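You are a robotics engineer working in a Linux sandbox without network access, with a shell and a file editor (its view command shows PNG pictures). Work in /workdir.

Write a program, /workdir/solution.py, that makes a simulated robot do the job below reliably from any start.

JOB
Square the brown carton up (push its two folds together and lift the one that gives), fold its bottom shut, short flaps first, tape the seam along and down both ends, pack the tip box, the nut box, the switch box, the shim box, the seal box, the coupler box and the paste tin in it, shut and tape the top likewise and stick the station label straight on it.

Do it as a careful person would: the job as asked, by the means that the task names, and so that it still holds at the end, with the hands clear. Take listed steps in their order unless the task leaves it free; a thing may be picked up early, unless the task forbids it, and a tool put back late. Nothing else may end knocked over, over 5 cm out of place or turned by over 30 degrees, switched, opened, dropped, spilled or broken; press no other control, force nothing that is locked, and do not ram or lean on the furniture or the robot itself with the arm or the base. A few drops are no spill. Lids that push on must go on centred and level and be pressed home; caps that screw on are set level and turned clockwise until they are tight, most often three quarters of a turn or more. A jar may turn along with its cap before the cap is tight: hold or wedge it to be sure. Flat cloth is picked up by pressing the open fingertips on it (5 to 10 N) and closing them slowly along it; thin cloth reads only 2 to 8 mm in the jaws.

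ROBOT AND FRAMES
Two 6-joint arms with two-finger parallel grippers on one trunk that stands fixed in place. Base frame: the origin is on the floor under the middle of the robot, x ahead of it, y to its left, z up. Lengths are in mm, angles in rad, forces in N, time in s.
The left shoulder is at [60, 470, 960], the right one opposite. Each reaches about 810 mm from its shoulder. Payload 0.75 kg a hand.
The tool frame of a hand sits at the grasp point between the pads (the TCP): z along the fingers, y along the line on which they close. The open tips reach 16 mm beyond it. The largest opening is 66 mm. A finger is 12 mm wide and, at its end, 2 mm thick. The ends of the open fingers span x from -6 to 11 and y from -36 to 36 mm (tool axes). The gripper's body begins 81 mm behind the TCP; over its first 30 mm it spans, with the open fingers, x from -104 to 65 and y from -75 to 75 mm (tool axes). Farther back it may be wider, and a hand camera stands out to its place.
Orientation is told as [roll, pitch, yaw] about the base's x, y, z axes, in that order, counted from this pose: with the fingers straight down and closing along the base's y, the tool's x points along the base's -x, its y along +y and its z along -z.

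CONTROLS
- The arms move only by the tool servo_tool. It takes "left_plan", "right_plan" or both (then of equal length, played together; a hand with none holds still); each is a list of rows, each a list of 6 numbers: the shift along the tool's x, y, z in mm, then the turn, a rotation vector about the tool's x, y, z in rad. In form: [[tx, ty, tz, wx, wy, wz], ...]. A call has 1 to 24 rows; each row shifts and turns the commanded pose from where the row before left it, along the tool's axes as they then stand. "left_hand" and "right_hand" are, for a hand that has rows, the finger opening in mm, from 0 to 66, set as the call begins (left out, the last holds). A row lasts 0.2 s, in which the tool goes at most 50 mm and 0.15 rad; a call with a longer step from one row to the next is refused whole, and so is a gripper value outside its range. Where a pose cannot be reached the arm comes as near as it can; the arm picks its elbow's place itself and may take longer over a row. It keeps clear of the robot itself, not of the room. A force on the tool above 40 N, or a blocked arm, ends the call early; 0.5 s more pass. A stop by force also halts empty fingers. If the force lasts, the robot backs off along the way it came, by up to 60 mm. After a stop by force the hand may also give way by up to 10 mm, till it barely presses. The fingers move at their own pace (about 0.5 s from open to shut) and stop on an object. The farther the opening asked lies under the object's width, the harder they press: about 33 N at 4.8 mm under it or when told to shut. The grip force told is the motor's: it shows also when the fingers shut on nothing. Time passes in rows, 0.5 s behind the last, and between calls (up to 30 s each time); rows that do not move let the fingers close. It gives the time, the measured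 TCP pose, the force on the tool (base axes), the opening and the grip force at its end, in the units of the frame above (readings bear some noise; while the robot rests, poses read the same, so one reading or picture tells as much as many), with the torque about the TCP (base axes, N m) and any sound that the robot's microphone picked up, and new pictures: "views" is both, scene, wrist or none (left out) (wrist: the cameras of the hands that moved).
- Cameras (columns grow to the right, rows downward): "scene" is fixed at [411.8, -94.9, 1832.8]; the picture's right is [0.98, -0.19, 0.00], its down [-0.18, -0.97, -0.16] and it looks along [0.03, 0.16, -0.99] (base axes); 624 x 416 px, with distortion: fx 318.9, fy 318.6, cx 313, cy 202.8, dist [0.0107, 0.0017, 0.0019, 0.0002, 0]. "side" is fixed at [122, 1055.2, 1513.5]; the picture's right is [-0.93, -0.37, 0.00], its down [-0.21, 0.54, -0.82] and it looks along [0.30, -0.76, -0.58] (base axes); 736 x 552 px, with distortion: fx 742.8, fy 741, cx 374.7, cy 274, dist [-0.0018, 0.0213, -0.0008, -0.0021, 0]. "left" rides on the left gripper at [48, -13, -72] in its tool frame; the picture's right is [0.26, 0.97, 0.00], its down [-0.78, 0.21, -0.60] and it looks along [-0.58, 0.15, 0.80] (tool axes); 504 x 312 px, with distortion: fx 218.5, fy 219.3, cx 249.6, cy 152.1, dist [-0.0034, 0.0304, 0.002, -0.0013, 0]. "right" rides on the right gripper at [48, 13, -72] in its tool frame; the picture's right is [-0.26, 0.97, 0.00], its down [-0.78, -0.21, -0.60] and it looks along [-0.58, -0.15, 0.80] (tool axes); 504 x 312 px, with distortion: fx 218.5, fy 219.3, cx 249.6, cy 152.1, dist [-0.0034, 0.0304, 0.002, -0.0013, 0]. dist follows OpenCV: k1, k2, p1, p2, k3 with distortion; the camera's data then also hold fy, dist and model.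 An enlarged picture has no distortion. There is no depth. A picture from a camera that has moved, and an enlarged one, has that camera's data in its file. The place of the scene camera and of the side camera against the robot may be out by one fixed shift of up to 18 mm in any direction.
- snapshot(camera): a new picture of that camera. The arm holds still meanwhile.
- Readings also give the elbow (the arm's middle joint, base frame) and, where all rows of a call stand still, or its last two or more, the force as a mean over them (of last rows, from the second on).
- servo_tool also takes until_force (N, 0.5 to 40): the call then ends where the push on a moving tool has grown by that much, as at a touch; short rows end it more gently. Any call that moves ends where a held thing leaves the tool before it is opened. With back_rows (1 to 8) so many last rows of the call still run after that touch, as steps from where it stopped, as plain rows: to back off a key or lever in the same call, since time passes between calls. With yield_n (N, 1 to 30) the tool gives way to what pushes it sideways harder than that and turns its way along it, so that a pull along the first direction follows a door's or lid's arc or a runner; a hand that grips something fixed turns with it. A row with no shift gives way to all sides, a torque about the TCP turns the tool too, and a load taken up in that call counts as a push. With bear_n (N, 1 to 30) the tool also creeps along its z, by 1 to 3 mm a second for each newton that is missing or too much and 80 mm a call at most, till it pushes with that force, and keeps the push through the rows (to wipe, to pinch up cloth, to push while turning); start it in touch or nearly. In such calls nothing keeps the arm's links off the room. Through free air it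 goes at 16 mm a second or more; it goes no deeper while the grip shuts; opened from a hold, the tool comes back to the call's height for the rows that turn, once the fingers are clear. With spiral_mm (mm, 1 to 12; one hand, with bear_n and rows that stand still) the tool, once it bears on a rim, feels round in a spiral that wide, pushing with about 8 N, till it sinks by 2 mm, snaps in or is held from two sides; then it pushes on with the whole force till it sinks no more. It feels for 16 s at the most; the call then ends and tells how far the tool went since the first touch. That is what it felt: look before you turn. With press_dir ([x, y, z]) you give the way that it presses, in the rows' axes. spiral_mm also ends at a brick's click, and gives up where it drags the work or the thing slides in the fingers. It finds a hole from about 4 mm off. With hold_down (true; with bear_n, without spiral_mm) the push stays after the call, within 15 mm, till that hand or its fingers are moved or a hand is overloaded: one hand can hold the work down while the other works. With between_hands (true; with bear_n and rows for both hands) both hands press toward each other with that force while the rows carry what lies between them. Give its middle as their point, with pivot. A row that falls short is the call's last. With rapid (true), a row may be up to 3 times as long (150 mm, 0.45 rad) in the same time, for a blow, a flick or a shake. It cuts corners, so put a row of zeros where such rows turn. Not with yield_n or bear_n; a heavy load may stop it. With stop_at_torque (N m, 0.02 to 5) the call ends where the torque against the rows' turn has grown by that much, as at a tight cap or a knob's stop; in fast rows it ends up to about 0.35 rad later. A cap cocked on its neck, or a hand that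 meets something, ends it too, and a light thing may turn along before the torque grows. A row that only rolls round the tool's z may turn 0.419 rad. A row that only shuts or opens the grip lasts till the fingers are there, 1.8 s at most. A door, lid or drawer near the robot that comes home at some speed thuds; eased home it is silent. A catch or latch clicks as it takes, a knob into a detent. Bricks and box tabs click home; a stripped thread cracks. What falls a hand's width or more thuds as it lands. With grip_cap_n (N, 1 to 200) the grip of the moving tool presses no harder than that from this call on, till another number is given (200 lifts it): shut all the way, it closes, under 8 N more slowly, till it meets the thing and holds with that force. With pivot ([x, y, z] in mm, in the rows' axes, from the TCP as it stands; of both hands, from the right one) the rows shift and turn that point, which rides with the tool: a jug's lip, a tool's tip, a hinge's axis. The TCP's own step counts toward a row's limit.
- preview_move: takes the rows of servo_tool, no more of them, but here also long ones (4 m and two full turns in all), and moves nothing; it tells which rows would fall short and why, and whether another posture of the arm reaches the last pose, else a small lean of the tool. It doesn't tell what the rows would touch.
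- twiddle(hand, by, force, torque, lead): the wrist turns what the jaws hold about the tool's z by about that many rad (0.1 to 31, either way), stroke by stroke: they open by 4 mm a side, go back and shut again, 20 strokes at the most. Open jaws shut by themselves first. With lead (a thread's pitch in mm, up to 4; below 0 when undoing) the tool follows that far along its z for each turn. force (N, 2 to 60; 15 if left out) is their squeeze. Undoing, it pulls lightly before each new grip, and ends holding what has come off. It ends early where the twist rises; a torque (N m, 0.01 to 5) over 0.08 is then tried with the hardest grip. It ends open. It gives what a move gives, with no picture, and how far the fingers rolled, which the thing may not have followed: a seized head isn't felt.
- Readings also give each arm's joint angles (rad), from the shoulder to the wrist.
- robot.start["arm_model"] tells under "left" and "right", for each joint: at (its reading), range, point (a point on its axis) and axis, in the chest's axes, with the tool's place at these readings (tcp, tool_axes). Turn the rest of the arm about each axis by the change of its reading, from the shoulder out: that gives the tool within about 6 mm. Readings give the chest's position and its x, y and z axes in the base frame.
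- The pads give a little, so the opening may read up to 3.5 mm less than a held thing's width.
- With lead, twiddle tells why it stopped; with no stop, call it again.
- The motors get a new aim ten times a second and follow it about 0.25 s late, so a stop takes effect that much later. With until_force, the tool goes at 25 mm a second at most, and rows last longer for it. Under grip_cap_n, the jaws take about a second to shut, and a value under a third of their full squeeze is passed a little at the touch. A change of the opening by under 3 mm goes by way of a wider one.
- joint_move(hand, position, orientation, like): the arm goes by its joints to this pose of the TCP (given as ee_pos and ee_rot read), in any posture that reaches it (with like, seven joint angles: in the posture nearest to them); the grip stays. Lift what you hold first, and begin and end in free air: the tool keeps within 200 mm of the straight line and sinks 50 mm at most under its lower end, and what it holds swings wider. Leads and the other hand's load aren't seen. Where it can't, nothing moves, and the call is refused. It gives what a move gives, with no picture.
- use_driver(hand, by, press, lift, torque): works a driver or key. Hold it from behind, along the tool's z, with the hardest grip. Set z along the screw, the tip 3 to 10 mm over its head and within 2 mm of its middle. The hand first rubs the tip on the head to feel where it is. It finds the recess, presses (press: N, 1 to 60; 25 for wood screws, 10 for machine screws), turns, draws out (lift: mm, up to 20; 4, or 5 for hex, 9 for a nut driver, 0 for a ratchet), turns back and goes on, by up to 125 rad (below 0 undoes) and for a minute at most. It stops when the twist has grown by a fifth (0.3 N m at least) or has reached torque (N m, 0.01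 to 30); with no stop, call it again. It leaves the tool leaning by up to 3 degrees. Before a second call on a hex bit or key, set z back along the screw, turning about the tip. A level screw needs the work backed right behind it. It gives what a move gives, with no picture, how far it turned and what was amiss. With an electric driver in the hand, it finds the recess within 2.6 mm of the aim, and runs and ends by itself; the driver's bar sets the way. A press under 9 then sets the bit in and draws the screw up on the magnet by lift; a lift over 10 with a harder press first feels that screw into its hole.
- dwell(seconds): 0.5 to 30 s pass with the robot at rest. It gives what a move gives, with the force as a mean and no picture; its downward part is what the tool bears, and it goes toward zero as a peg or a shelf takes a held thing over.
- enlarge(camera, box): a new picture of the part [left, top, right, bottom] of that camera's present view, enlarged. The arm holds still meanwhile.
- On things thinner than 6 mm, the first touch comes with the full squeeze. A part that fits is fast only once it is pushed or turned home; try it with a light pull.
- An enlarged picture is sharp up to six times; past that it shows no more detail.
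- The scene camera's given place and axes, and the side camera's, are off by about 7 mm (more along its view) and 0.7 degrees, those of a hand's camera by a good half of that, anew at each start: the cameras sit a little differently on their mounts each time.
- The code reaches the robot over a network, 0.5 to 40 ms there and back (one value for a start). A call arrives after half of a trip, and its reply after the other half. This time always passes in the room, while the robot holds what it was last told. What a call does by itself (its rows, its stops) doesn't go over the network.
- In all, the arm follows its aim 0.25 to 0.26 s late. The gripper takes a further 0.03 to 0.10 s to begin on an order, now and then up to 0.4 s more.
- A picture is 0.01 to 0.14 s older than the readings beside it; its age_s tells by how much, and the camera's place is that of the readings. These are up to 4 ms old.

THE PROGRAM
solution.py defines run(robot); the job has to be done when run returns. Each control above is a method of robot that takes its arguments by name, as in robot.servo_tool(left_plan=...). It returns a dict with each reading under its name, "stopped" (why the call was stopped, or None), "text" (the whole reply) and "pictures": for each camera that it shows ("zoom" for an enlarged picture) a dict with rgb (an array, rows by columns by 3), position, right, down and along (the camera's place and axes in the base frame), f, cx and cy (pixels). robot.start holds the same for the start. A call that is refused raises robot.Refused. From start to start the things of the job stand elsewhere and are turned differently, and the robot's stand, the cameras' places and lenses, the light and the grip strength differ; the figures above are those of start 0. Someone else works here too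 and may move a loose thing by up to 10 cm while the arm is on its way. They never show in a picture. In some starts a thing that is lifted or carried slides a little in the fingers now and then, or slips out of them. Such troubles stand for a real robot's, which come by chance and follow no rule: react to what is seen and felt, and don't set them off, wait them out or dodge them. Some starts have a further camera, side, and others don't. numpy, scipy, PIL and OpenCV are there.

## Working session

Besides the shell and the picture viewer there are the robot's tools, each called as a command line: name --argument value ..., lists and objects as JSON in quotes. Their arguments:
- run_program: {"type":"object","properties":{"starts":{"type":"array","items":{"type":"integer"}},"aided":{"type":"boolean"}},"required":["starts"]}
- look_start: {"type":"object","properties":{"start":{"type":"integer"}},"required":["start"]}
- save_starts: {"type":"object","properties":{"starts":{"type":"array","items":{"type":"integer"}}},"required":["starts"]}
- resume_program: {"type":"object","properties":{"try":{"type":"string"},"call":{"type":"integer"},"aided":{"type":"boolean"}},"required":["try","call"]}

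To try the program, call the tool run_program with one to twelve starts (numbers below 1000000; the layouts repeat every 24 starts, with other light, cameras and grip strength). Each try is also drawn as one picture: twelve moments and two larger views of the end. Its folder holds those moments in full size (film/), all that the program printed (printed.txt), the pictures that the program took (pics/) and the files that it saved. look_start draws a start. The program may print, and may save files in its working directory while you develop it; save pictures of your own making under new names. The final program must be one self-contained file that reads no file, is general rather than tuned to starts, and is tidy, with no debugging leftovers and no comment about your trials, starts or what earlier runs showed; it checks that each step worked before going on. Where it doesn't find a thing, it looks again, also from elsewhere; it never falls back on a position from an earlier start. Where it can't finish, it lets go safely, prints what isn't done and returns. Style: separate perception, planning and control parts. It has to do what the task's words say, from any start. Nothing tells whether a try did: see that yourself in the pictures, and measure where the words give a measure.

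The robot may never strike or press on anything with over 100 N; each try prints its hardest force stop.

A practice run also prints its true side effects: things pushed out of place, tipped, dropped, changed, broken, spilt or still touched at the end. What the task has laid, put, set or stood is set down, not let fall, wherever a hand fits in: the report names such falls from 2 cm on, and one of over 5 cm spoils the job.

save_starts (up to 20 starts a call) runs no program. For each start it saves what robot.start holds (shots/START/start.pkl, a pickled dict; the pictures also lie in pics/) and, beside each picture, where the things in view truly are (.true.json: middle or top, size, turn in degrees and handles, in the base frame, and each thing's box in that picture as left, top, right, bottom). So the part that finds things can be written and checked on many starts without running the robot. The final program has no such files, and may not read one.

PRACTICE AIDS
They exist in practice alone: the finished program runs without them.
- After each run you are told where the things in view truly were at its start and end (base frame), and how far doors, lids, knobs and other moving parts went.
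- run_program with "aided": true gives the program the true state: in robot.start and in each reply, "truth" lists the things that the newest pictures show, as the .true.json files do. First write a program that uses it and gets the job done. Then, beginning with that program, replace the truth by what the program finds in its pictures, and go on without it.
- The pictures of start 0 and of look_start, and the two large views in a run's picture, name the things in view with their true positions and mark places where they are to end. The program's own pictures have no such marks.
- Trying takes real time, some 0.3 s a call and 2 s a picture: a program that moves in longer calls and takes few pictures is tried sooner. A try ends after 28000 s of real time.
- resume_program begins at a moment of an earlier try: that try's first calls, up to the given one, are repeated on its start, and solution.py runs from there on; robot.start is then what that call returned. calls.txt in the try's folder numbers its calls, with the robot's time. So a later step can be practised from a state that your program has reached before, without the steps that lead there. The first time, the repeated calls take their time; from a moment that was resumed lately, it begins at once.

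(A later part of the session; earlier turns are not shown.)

```bash
cd /workdir && wc -l src/*.py && cat mk
```

```text
  267 src/ctl.py
  106 src/geo.py
  608 src/job.py
  329 src/plan.py
  253 src/see.py
  349 src/things.py
 1912 total
#!/usr/bin/env python3
# mk [last=N] [retry] [eN.py] [runs/X:step ...] | mk final
import sys,pickle,base64,zlib
src=''.join(open(f'src/{f}.py').read() for f in('geo','ctl','things','see','plan','job'))
if 'final' not in sys.argv:
    S={};last=None;ex=''
    for a in sys.argv[1:]:
        if a.startswith('last='): last=int(a[5:])
        elif a.endswith('.py'): ex=open('dev/'+a).read()
        elif ':' in a:
            r,k=a.split(':'); key,i,n,b=pickle.load(open(f'{r}/state{k}.pkl','rb')); S[key]=(i,n,base64.b64encode(zlib.compress(b)).decode()); print(r,'call',n)
    src+=''.join(open(f'dev/{f}.py').read() for f in('dbg','truth','main'))+ex+f'\nSTATES={S!r}\nLAST={last}\nRETRY={"retry" in sys.argv}\n'
open('solution.py','w').write(src)
```

```bash
cd /workdir && cat src/job.py
```

```text
# ---------------------------------------------------------------------------
# The job
# ---------------------------------------------------------------------------

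PARKED = vec(-0.3, -0.5, 2.0, 0, 1.2, 0)
HANGING = vec(0.4, 0, 1.7, 0, 1.4, -2.4)     # the right arm, about, with the tape gun hanging from it
NO_PUSH = np.zeros(3)
ASKEW = (0, -5, 5, -9, 9)
SHARES = np.linspace(0, 1, 9)
ALONG_FOLD = dict(along=(0, -18, 18, -36, 36))


class Job:
    """The steps of the job, and what they know of the things."""

    def __init__(self, robot):
        self.rig = Rig(robot)
        self.left, self.right = self.rig.left, self.rig.right
        self.eyes = Eyes(self.rig)
        self.planner = Planner(self.rig.arms.values())
        self.carton, self.gun, self.feeder = Carton(), Gun(), Feeder()
        self.goods = [Good(*entry) for entry in GOODS]
        self.edge = None        # the table's near edge
        self.gun_place = None   # where the gun was taken from, until it is back
        self.label = None       # the label, once it has left the feeder
        self.hidden = None      # a thing that the hands hide in the present step

    def steps(self):
        def closing(end):
            return [(f'folding the short {end} flaps', self.fold_short_flaps),
                    ('turning the carton to the tape gun', self.present),
                    (f'folding the long {end} flaps', self.fold_long_flaps),
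                    ('fetching the tape gun', self.fetch_gun),
                    (f'taping the {end}', self.tape),
                    ('putting the tape gun back', self.return_gun)]

        return [('finding the things', self.survey),
                ('squaring the carton up', self.square),
                ('standing it on its top', self.stand),
                *closing('bottom'),
                ('sliding the carton back', self.slide_back),
                ('turning it over', self.turn_over),
                *((f'packing the {good.name}', functools.partial(self.pack, good)) for good in self.goods),
                *closing('top'),
                ('sticking the label on', self.stick_label),
                ('pressing the label down', self.press_label)]

    # Mishaps

    def attempt(self, name, step, tries=5):
        """Does a step, and again after a mishap. Each step goes on from the state that it finds."""
        self.hidden = None
        for count in range(tries):
            try:
                if count:
                    self.recover()
                return step()
            except (Failed, self.rig.robot.Refused) as failure:
                print(f'While {name}: {failure}')
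        raise Failed(name)

    def recover(self):
        """Takes note of what has slipped, brings the hands into free air and finds the carton again."""
        for arm in self.rig.arms.values():
            if arm.lost:
                arm.held.state[:2] = arm.held.pose[0][:2]
                arm.take(None)
            if not arm.steady:
                self.withdraw(arm)
        if self.edge and not self.look() and not self.left.steady:
            self.find(self.carton)

    def withdraw(self, arm):
        self.rig.go(arm, arm.target, push=NO_PUSH)
        if arm.opening < 12 and not arm.held:
            self.rig.grip(arm, 14)
        for _ in range(3):
            pose = self.planner.retreat(arm)
            if pose:
                self.rig.go(arm, pose, speed=80)

    def give_up(self):
        """Sets down what the hands hold and takes them out of the way, as far as that can be done."""
        self.left.steady = False
        for action in (self.recover, self.return_gun, self.return_good, lambda: self.park(self.left, self.right)):
            with contextlib.suppress(Failed, self.rig.robot.Refused):
                action()

    # Moving about and looking

    def travel(self, arm, joints, opening=None):
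        if opening not in (None, arm.asked):
            self.rig.grip(arm, opening)
        for _ in range(3):
            route = self.planner.route(arm, joints)
            if route and all(self.rig.swing(arm, stop) for stop in route):
                return
        raise Failed(f'the {arm.name} arm has no free way')

    def park(self, *arms):
        for arm in arms:
            if np.abs(arm.joints - PARKED).max() > 0.1:
                self.travel(arm, PARKED)

    def plan(self, arm, grasp, stages, options, scenes=None, **how):
        plan = self.planner.choose(arm, grasp, stages, options, scenes or self.planner.obstacles(), **how)
        if plan.score < -0.6:
            raise Failed(f'the {arm.name} hand has no room to work')
        return plan

    def approach(self, arm, opening, grasp, stages, options, scenes=None, **how):
        """Plans a grasp, takes the arm to its first stage and gives the chosen way."""
        plan = self.plan(arm, grasp, stages, options, scenes, opening=opening, **how)
        self.travel(arm, plan.track[0], opening)
        return plan.way

    def around(self, carton=None, pose=None):
        """The obstacles with the carton in another state or pose, or without it."""
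        return self.planner.obstacles([self.carton], carton.blocks(pose) if carton else ())

    def locate(self, thing, cameras, span=110):
        others = [good for good in self.goods if good is not thing and good in self.planner.things]
        return self.eyes.locate(thing, cameras, span, others if thing in self.goods else ())

    def look(self, *hands):
        """Measures the carton without moving the arms. Tells whether it was seen."""
        return self.locate(self.carton, ('scene', *hands))

    def find(self, thing, span=110):
        """Finds a thing with the scene camera or, with the arms out of the way, from several sides."""
        if self.locate(thing, ['scene'], span):
            return
        self.park(*(arm for arm in (self.left, self.right) if not arm.busy))
        if self.locate(thing, ['scene'], span + 120):
            return
        arm = self.left if thing.state[1] > 0 else self.right
        for joints in viewpoints(arm, thing.middle + EZ * 50):
            if not arm.busy and self.planner.route(arm, joints):
                self.travel(arm, joints)
                if self.locate(thing, [arm.name], span + 60):
                    return
        raise Failed(f'the {thing.name} is not to be seen')

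    def confirm(self, thing, *views):
        """Measures a thing again just before the hands touch it. Raises Failed if they have to begin anew."""
        before = thing.pose
        if not any(self.locate(thing, view) for view in views or [['scene']]) and self.hidden is not thing:
            self.hidden = thing
            self.find(thing)
            raise Failed(f'the {thing.name} was out of sight')
        distance, angle = gap(before, thing.pose)
        if distance > 15 or angle > 0.15:
            raise Failed(f'the {thing.name} has been moved')

    # The steps

    def survey(self):
        self.rig.move(raised(self.left, 1100), raised(self.right, 1100))
        self.park(self.left, self.right)
        overview = self.eyes.picture('scene', vec(450, 0, TABLE), 560)
        overview.camera.grey = table_grey([overview])
        things = [self.carton, self.gun, self.feeder, *self.goods]
        self.planner.things = []
        for thing in things:
            self.find(thing, 130 if thing is self.carton else 220)
            self.planner.things.append(thing)
        board = Board()
        if self.eyes.locate(board, span=160):
            self.planner.things.append(board)
        pictures = [self.eyes.picture('scene', self.carton.middle, self.carton.VIEW)]
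        believed = overview.camera.pose()
        for arm in (self.left, self.right):
            for joints in viewpoints(arm, self.carton.middle):
                self.travel(arm, joints)
                pictures.append(self.eyes.picture(arm.name))
            self.park(arm)
        self.confirm(self.carton)
        if not self.eyes.calibrate(self.carton, pictures):
            raise Failed('the cameras do not agree on the carton')
        correction = compose(overview.camera.pose(), inverse(believed))
        for thing in self.planner.things[1:]:
            thing.state[:2] = compose(correction, thing.pose)[0][:2]
        for thing in things[1:]:
            self.find(thing)
        self.edge = table_edge(overview)

    def fold_plans(self, carton):
        """The plans of both hands for opening the flat carton."""
        return (self.planner.choose(self.left, functools.partial(stop_fold, carton),
                                    [(0, 80, 25), (0, 1, 25), (30, 1, 30)], ALONG_FOLD, self.around(), opening=0),
                self.planner.choose(self.right, functools.partial(fork_fold, carton),
                                    [(0, -10, 110), (0, -10, -3), (15, 0), *((a, -25) for a in range(45, 136, 30))],
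                                    ALONG_FOLD, self.around(), opening=62))

    def make_room(self):
        """Slides the flat carton a little where the fingers would not fit in beside its folds."""
        carton, others = self.carton, Blocks([b for thing in self.planner.things[1:] for b in thing.blocks()])
        slides = itertools.product(range(-24, 25, 12), range(-25, 76, 25), (0, -6, 6))
        for sideways, ahead, yaw in sorted(slides, key=lambda slide: np.linalg.norm(np.multiply(slide, (1, 1, 5)))):
            goal = carton.moved(*(carton.pose[0] + carton.pose[1] @ vec(sideways, 0, ahead))[:2], carton.state[2] + yaw)
            outline = goal.pose[0] + rectangle(206, 137, 0, 30, 1)[0] @ turn(EZ, goal.state[2]).T
            if others.distance(outline).min() > 8 and min(plan.score for plan in self.fold_plans(goal)) > 0.45:
                break
        else:
            raise Failed('there is no room round the flat carton')
        if sideways or ahead or yaw:
            press = self.approach(self.right, 66, press_flat, [(carton, 50), (carton, 0), (goal, 0), (goal, 50)],
                                  dict(side=(0, -45), lean=(10, 20, 30)))
            self.confirm(carton)
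            self.rig.go(self.right, press(carton, 0), speed=80)
            self.rig.go(self.right, [press(carton, -2), press(goal, -2)], push=-6 * EZ, speed=60)
            self.rig.go(self.right, [press(goal, 0), press(goal, 90)], push=NO_PUSH)
            carton.state[:] = goal.state
            self.find(carton)

    def square(self):
        """Pushes the folds together, lifts the right one and bends the carton well past square, so that it stays."""
        rig, left, right, carton = self.rig, self.left, self.right, self.carton
        for _ in range(3):
            plans = self.fold_plans(carton)
            if min(plan.score for plan in plans) > 0.2:
                break
            self.make_room()
        self.travel(left, plans[0].track[0], 0)
        self.travel(right, plans[1].track[0], 62)
        stop, fork = (plan.way for plan in plans)
        self.confirm(carton)
        rig.move([stop(0, 80, 25), stop(0, 20, 25)], [fork(0, -10, 110), fork(0, -10, 60)])
        rig.move(stop(0, 1, 25), fork(0, -10, -7), speed=60)
        up = 1.5 + right.give[2]
        rig.go(right, fork(0, -10, up), speed=40)
        up -= right.give[2]
        rig.go(right, [fork(0, -8, up), fork(0, 2, up)], speed=40)
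        line = unit((stop(0, 0, 25)[0] - fork(0, 0)[0]) * (1, 1, 0))
        rig.move(left.target, right.target, speed=40, push=dict(left=-18 * line, right=18 * line))
        rig.go(right, fork(10, 3), speed=50)
        rig.move([left.target] * 2, [fork(20, 3), fork(30, 3)], speed=60, push=dict(left=-9 * line, right=9 * line))
        rise = ((40, 0, 25), (50, 8, 25), (60, 16, 26), (70, 24, 28), (82, 30, 30))     # angle, slide, lean
        rig.move([stop(slide, 3, lean) for _, slide, lean in rise], [fork(a, 3 - slide) for a, slide, _ in rise],
                 speed=60, push=dict(left=-5 * line, right=5 * line - 2 * EZ))
        rig.go(right, right.target, push=3.5 * line - 15 * EZ)
        rig.move([stop(15, 18, 30), stop(-10, 70, 30)], [fork(88, -27), fork(97, -27)], speed=80,
                 push=dict(left=NO_PUSH, right=3 * line - 12 * EZ))
        rig.go(left, stop(-110, 160, 25))
        rig.go(right, [fork(a, -27) for a in range(107, 136, 7)], push=line - 5 * EZ, speed=70)
        rig.pause(10)
        rig.go(right, [fork(a, -27) for a in range(135, 89, -9)], push=-5 * EZ, speed=70)
        rig.go(right, [right.target, drawn_back(right.target, 80)], push=NO_PUSH, speed=60)
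        carton.state[:2] += line[:2] * 42
        carton.state[carton.SKEW] = 90
        if not self.look('left') or carton.state[carton.SKEW] < 70:
            raise Failed('the carton did not stay open')

    def carry(self, x, y, yaw, roll=0, force=5.0):
        """Takes the carton between both hands to another place: sliding it, or rolling it about its length."""
        rig, carton = self.rig, self.carton
        if roll:
            slants = (0, 15, -15, 30, -30, 42, -42)
            grasp, opening, options = hold_wall, 56, dict(spin=(90, -90, 135, -135, 45, -45), first=slants, last=slants)
        else:
            leans = (0, 20, -20, 40, -40)
            grasp, opening, options = touch_wall, 0, dict(spin=(0, 180), out=(45, 60, 35), first=leans, last=leans)
        stages = carriage(carton, x, y, yaw, roll)
        stages = [(*stages[0], 25, 20), *stages, (*stages[-1], 25, 20)]
        scenes = [self.around(carton, stage[0]) for stage in stages]
        holds = [self.approach(arm, opening, functools.partial(grasp, side), stages, options, scenes)
                 for arm, side in ((self.left, HEAD), (self.right, TAIL))]
        self.confirm(carton)
        stages = carriage(carton, x, y, yaw, roll)

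        def move(*stages, squeeze=0.0, **how):
            ways = [[hold(*stage) for stage in stages] for hold in holds]
            inward = unit(ways[1][len(stages) // 2][0] - ways[0][len(stages) // 2][0]) * squeeze
            rig.move(*ways, push=dict(left=inward, right=-inward), **how)

        move((*stages[0], 14))
        move(stages[0], speed=50)
        move(stages[0], squeeze=force)
        for first in (1, 5):
            move(*stages[first:first + 4], squeeze=force, speed=130)
        move(stages[-1], speed=50)
        move((*stages[-1], 12), (*stages[-1], 25, 20), speed=80)
        carton.state[carton.SKEW] = 90
        carton.rest_at(x, y, yaw, round((carton.state[carton.ROLL] + roll) / 90) * 90)
        self.find(carton)

    def present(self):
        carton = self.carton
        self.carry(*self.planner.bench(carton, self.gun, self.right, self.edge), force=10 if carton.lower.min() > 45 else 5)
        if taping_reach(carton, self.gun, self.right) > 585:
            raise Failed('the carton stands too far off')

    def stand(self):
        if self.carton.state[Carton.ROLL]:
            self.carry(max(400, self.edge + 100), 35, 92, 90)

    def slide_back(self):
        self.carry(max(375, self.edge + 100), 20, 92)

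    def turn_over(self):
< truncated lines 301-309 >
...es]
        options = dict(spin=(0, 180), out=(32, 28), near=(0, 10))
        right = self.plan(self.right, functools.partial(push_short, carton, TAIL), stages, options, scenes, opening=0)
        left = self.plan(self.left, functools.partial(push_short, carton, HEAD), stages, options, scenes, opening=0,
                         partner=swept(self.right, right.track, 0))
        self.travel(self.left, left.track[0], 0)
        self.travel(self.right, right.track[0], 0)
        self.confirm(carton)

        def move(*stages, **how):
            rig.move(*([plan.way(*stage) for stage in stages] for plan in (left, right)), **how)

        move((0, 20), *zip(angles[:4]), speed=90)
        move(*zip(angles[4:]), speed=60, push=dict(left=-6 * EZ, right=-6 * EZ))
        rig.pause(8)
        move(*zip(angles[:2:-1]), (angles[2], 10), push=dict(left=NO_PUSH, right=NO_PUSH))
        carton.flaps[[HEAD, TAIL]] = 78
        if not self.look(*HANDS):
            self.find(carton)
        if carton.flaps[[HEAD, TAIL]].min() < 68:
            raise Failed('the short flaps do not stay down')

    def fold_long_flaps(self):
        """Holds the short flaps down until the far flap is over them, and ends with the left hand on the seam."""
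        rig, left, right, carton = self.rig, self.left, self.right, self.carton

        def scenes(*pairs):
            return [self.around(carton.folded(far, 90, near, 90)) for far, near in pairs]

        far, near = carton.flaps[[FAR, NEAR]]
        pinch = self.approach(left, 30, functools.partial(pinch_far, carton), [(far, 55), (far,), (42,), (70,)],
                              dict(pitch=(15, 25, 5)), self.around())
        wedge = max(far, near) < 15 and self.approach(right, 66, functools.partial(wedge_shorts, carton),
                                                      [(120,), (-5,)], dict(pitch=(72, 80)), self.around())
        self.confirm(carton, ['scene', *HANDS], ['scene'])
        across, far = carton.pose[1][:, 1], carton.flaps[FAR]
        rig.move([pinch(far, 45), pinch(far)], [wedge(100), wedge(30)] if wedge else None, speed=90)
        if wedge:
            rig.go(right, wedge(-5), speed=40)
        rig.grip(left, 0)
        if left.opening < 1.5:
            raise Failed('the jaws have missed the far flap')
        rig.go(left, [pinch(a) for a in np.linspace(far, 42, 4)[1:]], speed=80, push=1.5 * across - EZ)
        if wedge:
            rig.go(right, [wedge(20), wedge(120)], 40)
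        rig.go(left, [pinch(55), pinch(70)], speed=80, push=-3 * EZ)
        carton.flaps[:] = 70, 88, near, 88
        fold = self.approach(right, 0, functools.partial(push_near, carton), [(0, 25), (45,), (90,)],
                             dict(toward=(-70, -55, -85)), scenes((70, 0), (70, 45), (70, 90)))
        rig.go(right, fold(0))
        rig.move([left.target] * 3, [fold(a) for a in (15, 30, 45)], speed=70,
                 push=dict(left=2 * across - 3 * EZ, right=-1.5 * across))
        rig.move([left.target] * 3, [fold(a) for a in (60, 75, 90)], speed=70, push=dict(left=-3 * EZ, right=-8 * EZ))
        rig.go(left, [pinch(55), pinch(40)], push=NO_PUSH)
        rig.grip(left, 30)
        rig.go(left, pinch(40, 45))
        hold = self.plan(left, functools.partial(straddle, carton), [(40, 20), (90,)], dict(pitch=(38, 48)),
                         scenes((40, 90), (90, 90)), opening=52, like=left.joints).way
        rig.go(left, [shifted(hold(40, 25), carton.pose[1][:, 0] * 70), hold(40, 15)], 52)
        carton.flaps[:] = 40, 90, 90, 90
        self.look()
        rig.go(left, [hold(a) for a in (50, 70, 90)], speed=70, push=-5 * EZ)
        rig.bear(left, 20)
        rig.go(right, [fold(90, 10), drawn_back(fold(90, 40), 80)], push=NO_PUSH)
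        carton.flaps[:] = 90
        if left.pose[0][2] - hold(90)[0][2] > 8 or not self.look():
            carton.flaps[[FAR, NEAR]] = 50
            raise Failed('the flaps are not shut')
        left.steady = True

    def lift_gun(self):
        rig, right, gun = self.rig, self.right, self.gun
        gun.hold[:] = gun.HOLD
        pick = self.approach(right, 50, functools.partial(pick_gun, gun), [(70,), (35,), (0,)], dict(askew=ASKEW),
                             like=HANGING)
        self.confirm(gun, ['scene'], ['right'])
        rig.go(right, [pick(35), pick(0)], speed=80)
        rig.grip(right, 0)
        if not 17 < right.opening < 28:
            raise Failed('the jaws have missed the handle')
        self.gun_place = self.gun_place or copy.deepcopy(gun)
        right.take(gun)
        rig.go(right, [pick(35), pick(70)], speed=80)

    def swing_gun(self, goal):
        """Takes the held gun along the way between its place (0) and the carton (1)."""
        plan = self.plan(self.right, functools.partial(carry_gun, self.gun, self.carton), list(zip(SHARES)),
                         dict(height=(1215, 1245, 1185), swerve=(0, 50, 100)), like=HANGING)
        here = min(SHARES, key=lambda share: gap(plan.way(share), self.right.target)[1])
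        if here == 0 < goal:
            self.travel(self.right, plan.track[0])
        if here != goal:
            self.rig.go(self.right, [plan.way(share) for share in np.linspace(here, goal, len(SHARES))], speed=120)

    def fetch_gun(self):
        if not self.gun.arm:
            self.lift_gun()
        self.swing_gun(1)

    def roll(self, *stages, speed=40, felt=0.0, **how):
        """Takes the gun through stages of taping; felt is how much higher the carton feels than it looks."""
        poses = [shifted(roll_gun(self.carton, self.gun, *stage), EZ * felt) for stage in stages]
        self.rig.go(self.right, poses, speed=speed, **how)

    def rewind_gun(self):
        """Takes the gun back over the carton to its tail, if it is anywhere along the seam."""
        along, across, _ = compose(inverse(self.carton.pose), self.gun.pose)[0]
        if along > -WALL and abs(across) < 120:
            self.roll((along + 20, 40, 15), (-165, 40, 20), GUN_READY, speed=120)

    def tape(self):
        """Rolls one strip up the tail, along the seam and down the head, and tears it off.

        The tape is heard to rip off the roll wherever it takes hold, and to snap where it ends.
        """
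        rig, left, right, carton = self.rig, self.left, self.right, self.carton
        ahead, top, legs = carton.pose[1][:, 0], Gun.ROLLER - 1, []

        def listen():
            legs.append(rig.heard)
            rig.heard = ''

        if not self.gun.arm:
            self.fetch_gun()
        self.rewind_gun()
        rig.bear(left, 20)
        self.roll(GUN_READY)
        self.eyes.measure_hold(self.gun)
        rig.heard = ''
        self.roll(TAIL_FOOT[:3])
        self.roll(TAIL_FOOT, push=10 * ahead)
        self.roll(TAIL_TOP)
        self.roll(TAIL_TOP[:3], push=NO_PUSH, speed=80)
        listen()
        self.roll((-WALL, top + 10, 17), (-113, top + 10, 12), (-113, top + 4, 12))
        felt = 0.0
        for along, tilt in ((-113, 12), (-112, 12), (-60, 8), (10, 0)):
            self.roll((along, top, tilt), felt=felt, push=-10 * EZ, wait=1)
            felt = np.clip(felt + right.give[2], -14, 14)
        listen()
        if 'rip' not in legs[-1]:
            raise Failed('the tape does not take hold')
        self.hold_beside_seam()
        for along in (65, 114):
            self.roll((along, top, 12), felt=felt)
            felt = np.clip(felt + right.give[2], -14, 14)
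        listen()
        self.roll((WALL - 10, top + 4, 20), (WALL + 4, top + 4, 45), felt=felt, push=NO_PUSH, speed=80)
        self.roll(HEAD_TOP[:3], felt=felt)
        self.roll(HEAD_TOP, felt=felt, push=-10 * ahead)
        self.roll(HEAD_FOOT, felt=felt)
        listen()
        self.roll(HEAD_FOOT[:3], push=NO_PUSH, speed=80)
        self.roll((WALL + 20, -46, 46), (WALL + 90, -40, 20), (WALL + 70, 35, 10), speed=90)
        self.rewind_gun()
        if not all('rip' in leg and 'snap' not in leg for leg in legs):
            raise Failed(f'the strip has a gap {legs}')
        left.steady = False
        rig.go(left, [left.target, drawn_back(shifted(left.target, EZ * 40), 60)], push=NO_PUSH)
        self.park(left)

    def hold_beside_seam(self):
        """Moves the left hand from the seam to the far flap, unless it is there."""
        rig, left, carton = self.rig, self.left, self.carton
        if compose(inverse(carton.pose), left.pose)[0][1] > -30:
            rig.go(left, [left.target, drawn_back(left.target, 60)], push=NO_PUSH)
            hold = self.approach(left, 52, functools.partial(hold_far, carton), [(35,), (0,)],
                                 dict(toward=(115, 100, 130), pitch=(50, 40)))
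            rig.go(left, hold(0), speed=60)
        rig.bear(left, 22)

    def return_gun(self):
        """Lays the gun where it was taken from. It is taken up again if it comes to lie elsewhere."""
        rig, right, gun = self.rig, self.right, self.gun
        if self.gun_place and not gun.arm:
            self.check_gun()
        if not self.gun_place:
            return
        if not gun.arm:
            self.lift_gun()
        gun.state[:] = self.gun_place.state
        self.rewind_gun()
        self.swing_gun(0)
        lay = self.approach(right, None, functools.partial(pick_gun, gun), [(70,), (25,)],
                            dict(askew=ASKEW, ahead=(0, 7, 14)), like=HANGING)
        rig.go(right, [lay(35), lay(22)], speed=80)
        rest = rig.lower(right, lay, (12, 6, 0, -6))
        right.take(None)
        rig.go(right, lay(min(rest, 0)), wait=2)
        rig.grip(right, 50)
        rig.go(right, [lay(35), lay(70)])
        if not self.check_gun():
            raise Failed('the tape gun is not at its place')

    def check_gun(self):
        self.find(self.gun)
        if np.linalg.norm(self.gun.middle - self.gun_place.middle) < 22 and gap(self.gun.pose, self.gun_place.pose)[1] < 0.2:
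            self.gun_place = None
        return not self.gun_place

    def pack(self, good):
        rig, left, carton = self.rig, self.left, self.carton
        self.park(self.right)
        if not good.arm:
            pick = self.approach(left, min(good.size[1] + 18, 66), functools.partial(pick_good, good), [(70,), (0,)],
                                 dict(spin=range(0, 360, 30 if good.round else 180)))
            self.confirm(good, ['left'], ['scene'])
            rig.go(left, [pick(45), pick(0)], speed=80)
            rig.grip(left, 0)
            if abs(left.opening + 2 - good.size[1]) > 5:
                rig.grip(left, 66)
                raise Failed(f'the jaws have missed the {good.name}')
            left.take(good)
            rig.go(left, pick(70))
        self.look()
        stow = self.approach(left, None, functools.partial(stow_good, carton, good), [(210,), (120,), (60,), (12,)],
                             dict(shift=(-2,)))
        self.confirm(carton, ['scene'], ['scene', 'left'])
        rig.go(left, [stow(200), stow(50)], speed=110)
        rest, tilt = rig.lower(left, stow, (38, 28, 18, 10, 4, -2, -8)), abs(good.slot.tilt)
        left.take(None)
        self.planner.things.remove(good)
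        rig.go(left, stow(rest - 2, tilt / 4), good.size[1] + 8 + tilt / 3, wait=2)
        rig.go(left, [stow(rest + 35, tilt / 4), stow(210)])

    def return_good(self):
        """Sets a held good back on the table."""
        good = self.left.held
        if good:
            lay = self.approach(self.left, None, functools.partial(pick_good, good), [(70,), (20,)], dict(spin=(0, 180)))
            self.rig.lower(self.left, lay, (20, 10, 4, -2))
            self.left.take(None)
            self.rig.grip(self.left, 66)
            self.rig.go(self.left, lay(70))

    def label_plans(self):
        """The plans for taking the label off the feeder and for laying it down, with one grip for both."""
        choose, obstacles, pairs = functools.partial(self.planner.choose, self.right), self.planner.obstacles(), []
        for askew, roll in itertools.product((0, 20, -20, 35, -35, 50, -50, 65, -65), (90, -90)):
            pinch = choose(functools.partial(pinch_label, self.feeder, askew=askew, roll=roll),
                           [(-45, 50), (-29, 0), (0, 0), (-20, 110)], dict(pitch=(35, 42)), obstacles, opening=30)
            if pinch.score > -0.6:
                pairs.append((pinch, choose(functools.partial(lay_label, self.carton, askew=askew, roll=roll),
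                                            [(40, 130), (2, 14), (-40, 16)],
                                            dict(spin=(180, 0), side=(1, -1), pitch=(35, 42)), obstacles, opening=20)))
        pinch, lay = max(pairs, key=lambda pair: min(pair[0].score, pair[1].score, 0.7), default=(None, None))
        if not lay or lay.score < -0.6:
            raise Failed('the right hand has no room to work')
        return pinch, lay

    def stick_label(self):
        """Peels the label off the feeder, touches its hanging end down and lays the rest after it."""
        rig, right, carton = self.rig, self.right, self.carton
        self.find(carton)
        pinch, lay = self.label_plans()
        self.travel(right, pinch.track[0], 30)
        self.confirm(self.feeder, ['scene'], ['right'])
        rig.go(right, [pinch.way(-29, 0), pinch.way(0, 0)], speed=60)
        rig.grip(right, 0)
        rig.go(right, pinch.way(-20, 5), speed=25)
        rig.go(right, pinch.way(-20, 110), speed=75)
        way = lay.way.keywords
        self.label = label_place(carton, way['side'], way['spin'])
        self.label.grip = tip_at(Label.PINCH, aim(way['askew'], 0, way['roll']))
        right.take(self.label)
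        self.travel(right, lay.track[0])
        self.look()
        rig.go(right, lay.way(43, 90))
        rig.go(right, [lay.way(100 - 99 * cosd(a), 99 * sind(a)) for a in (50, 40, 30, 20, 8)], speed=40)
        right.take(None)
        rig.grip(right, 20)
        rig.go(right, [lay.way(-40, 16), lay.way(-40, 80)], speed=50)

    def press_label(self):
        """Dabs the label down, from its middle to its ends."""
        rig, right, label = self.rig, self.right, self.label
        self.park(right)
        self.find(label)
        dab = self.approach(right, 40, functools.partial(dab_label, label), [(0, 60), (46, 0), (-46, 0)],
                            dict(spin=(0, 180), lean=(0, 15, -15)))
        for along in (0, 23, 46, -23, -46):
            rig.go(right, [dab(along, 20), dab(along, 6)], speed=90)
            rig.lower(right, functools.partial(dab, along), (-3, -7))
            rig.go(right, dab(along, 20))
        rig.go(right, dab(-46, 80))
        self.park(self.left, right)
        self.find(label)


def run(robot):
    job = Job(robot)
    steps = job.steps()
    for index, (name, step) in enumerate(steps):
        try:
            job.attempt(name, step)
        except Failed:
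            job.give_up()
            print('Not done:', ', '.join(name for name, _ in steps[index:]))
            return
    print('The carton is packed, taped and labelled.')
```

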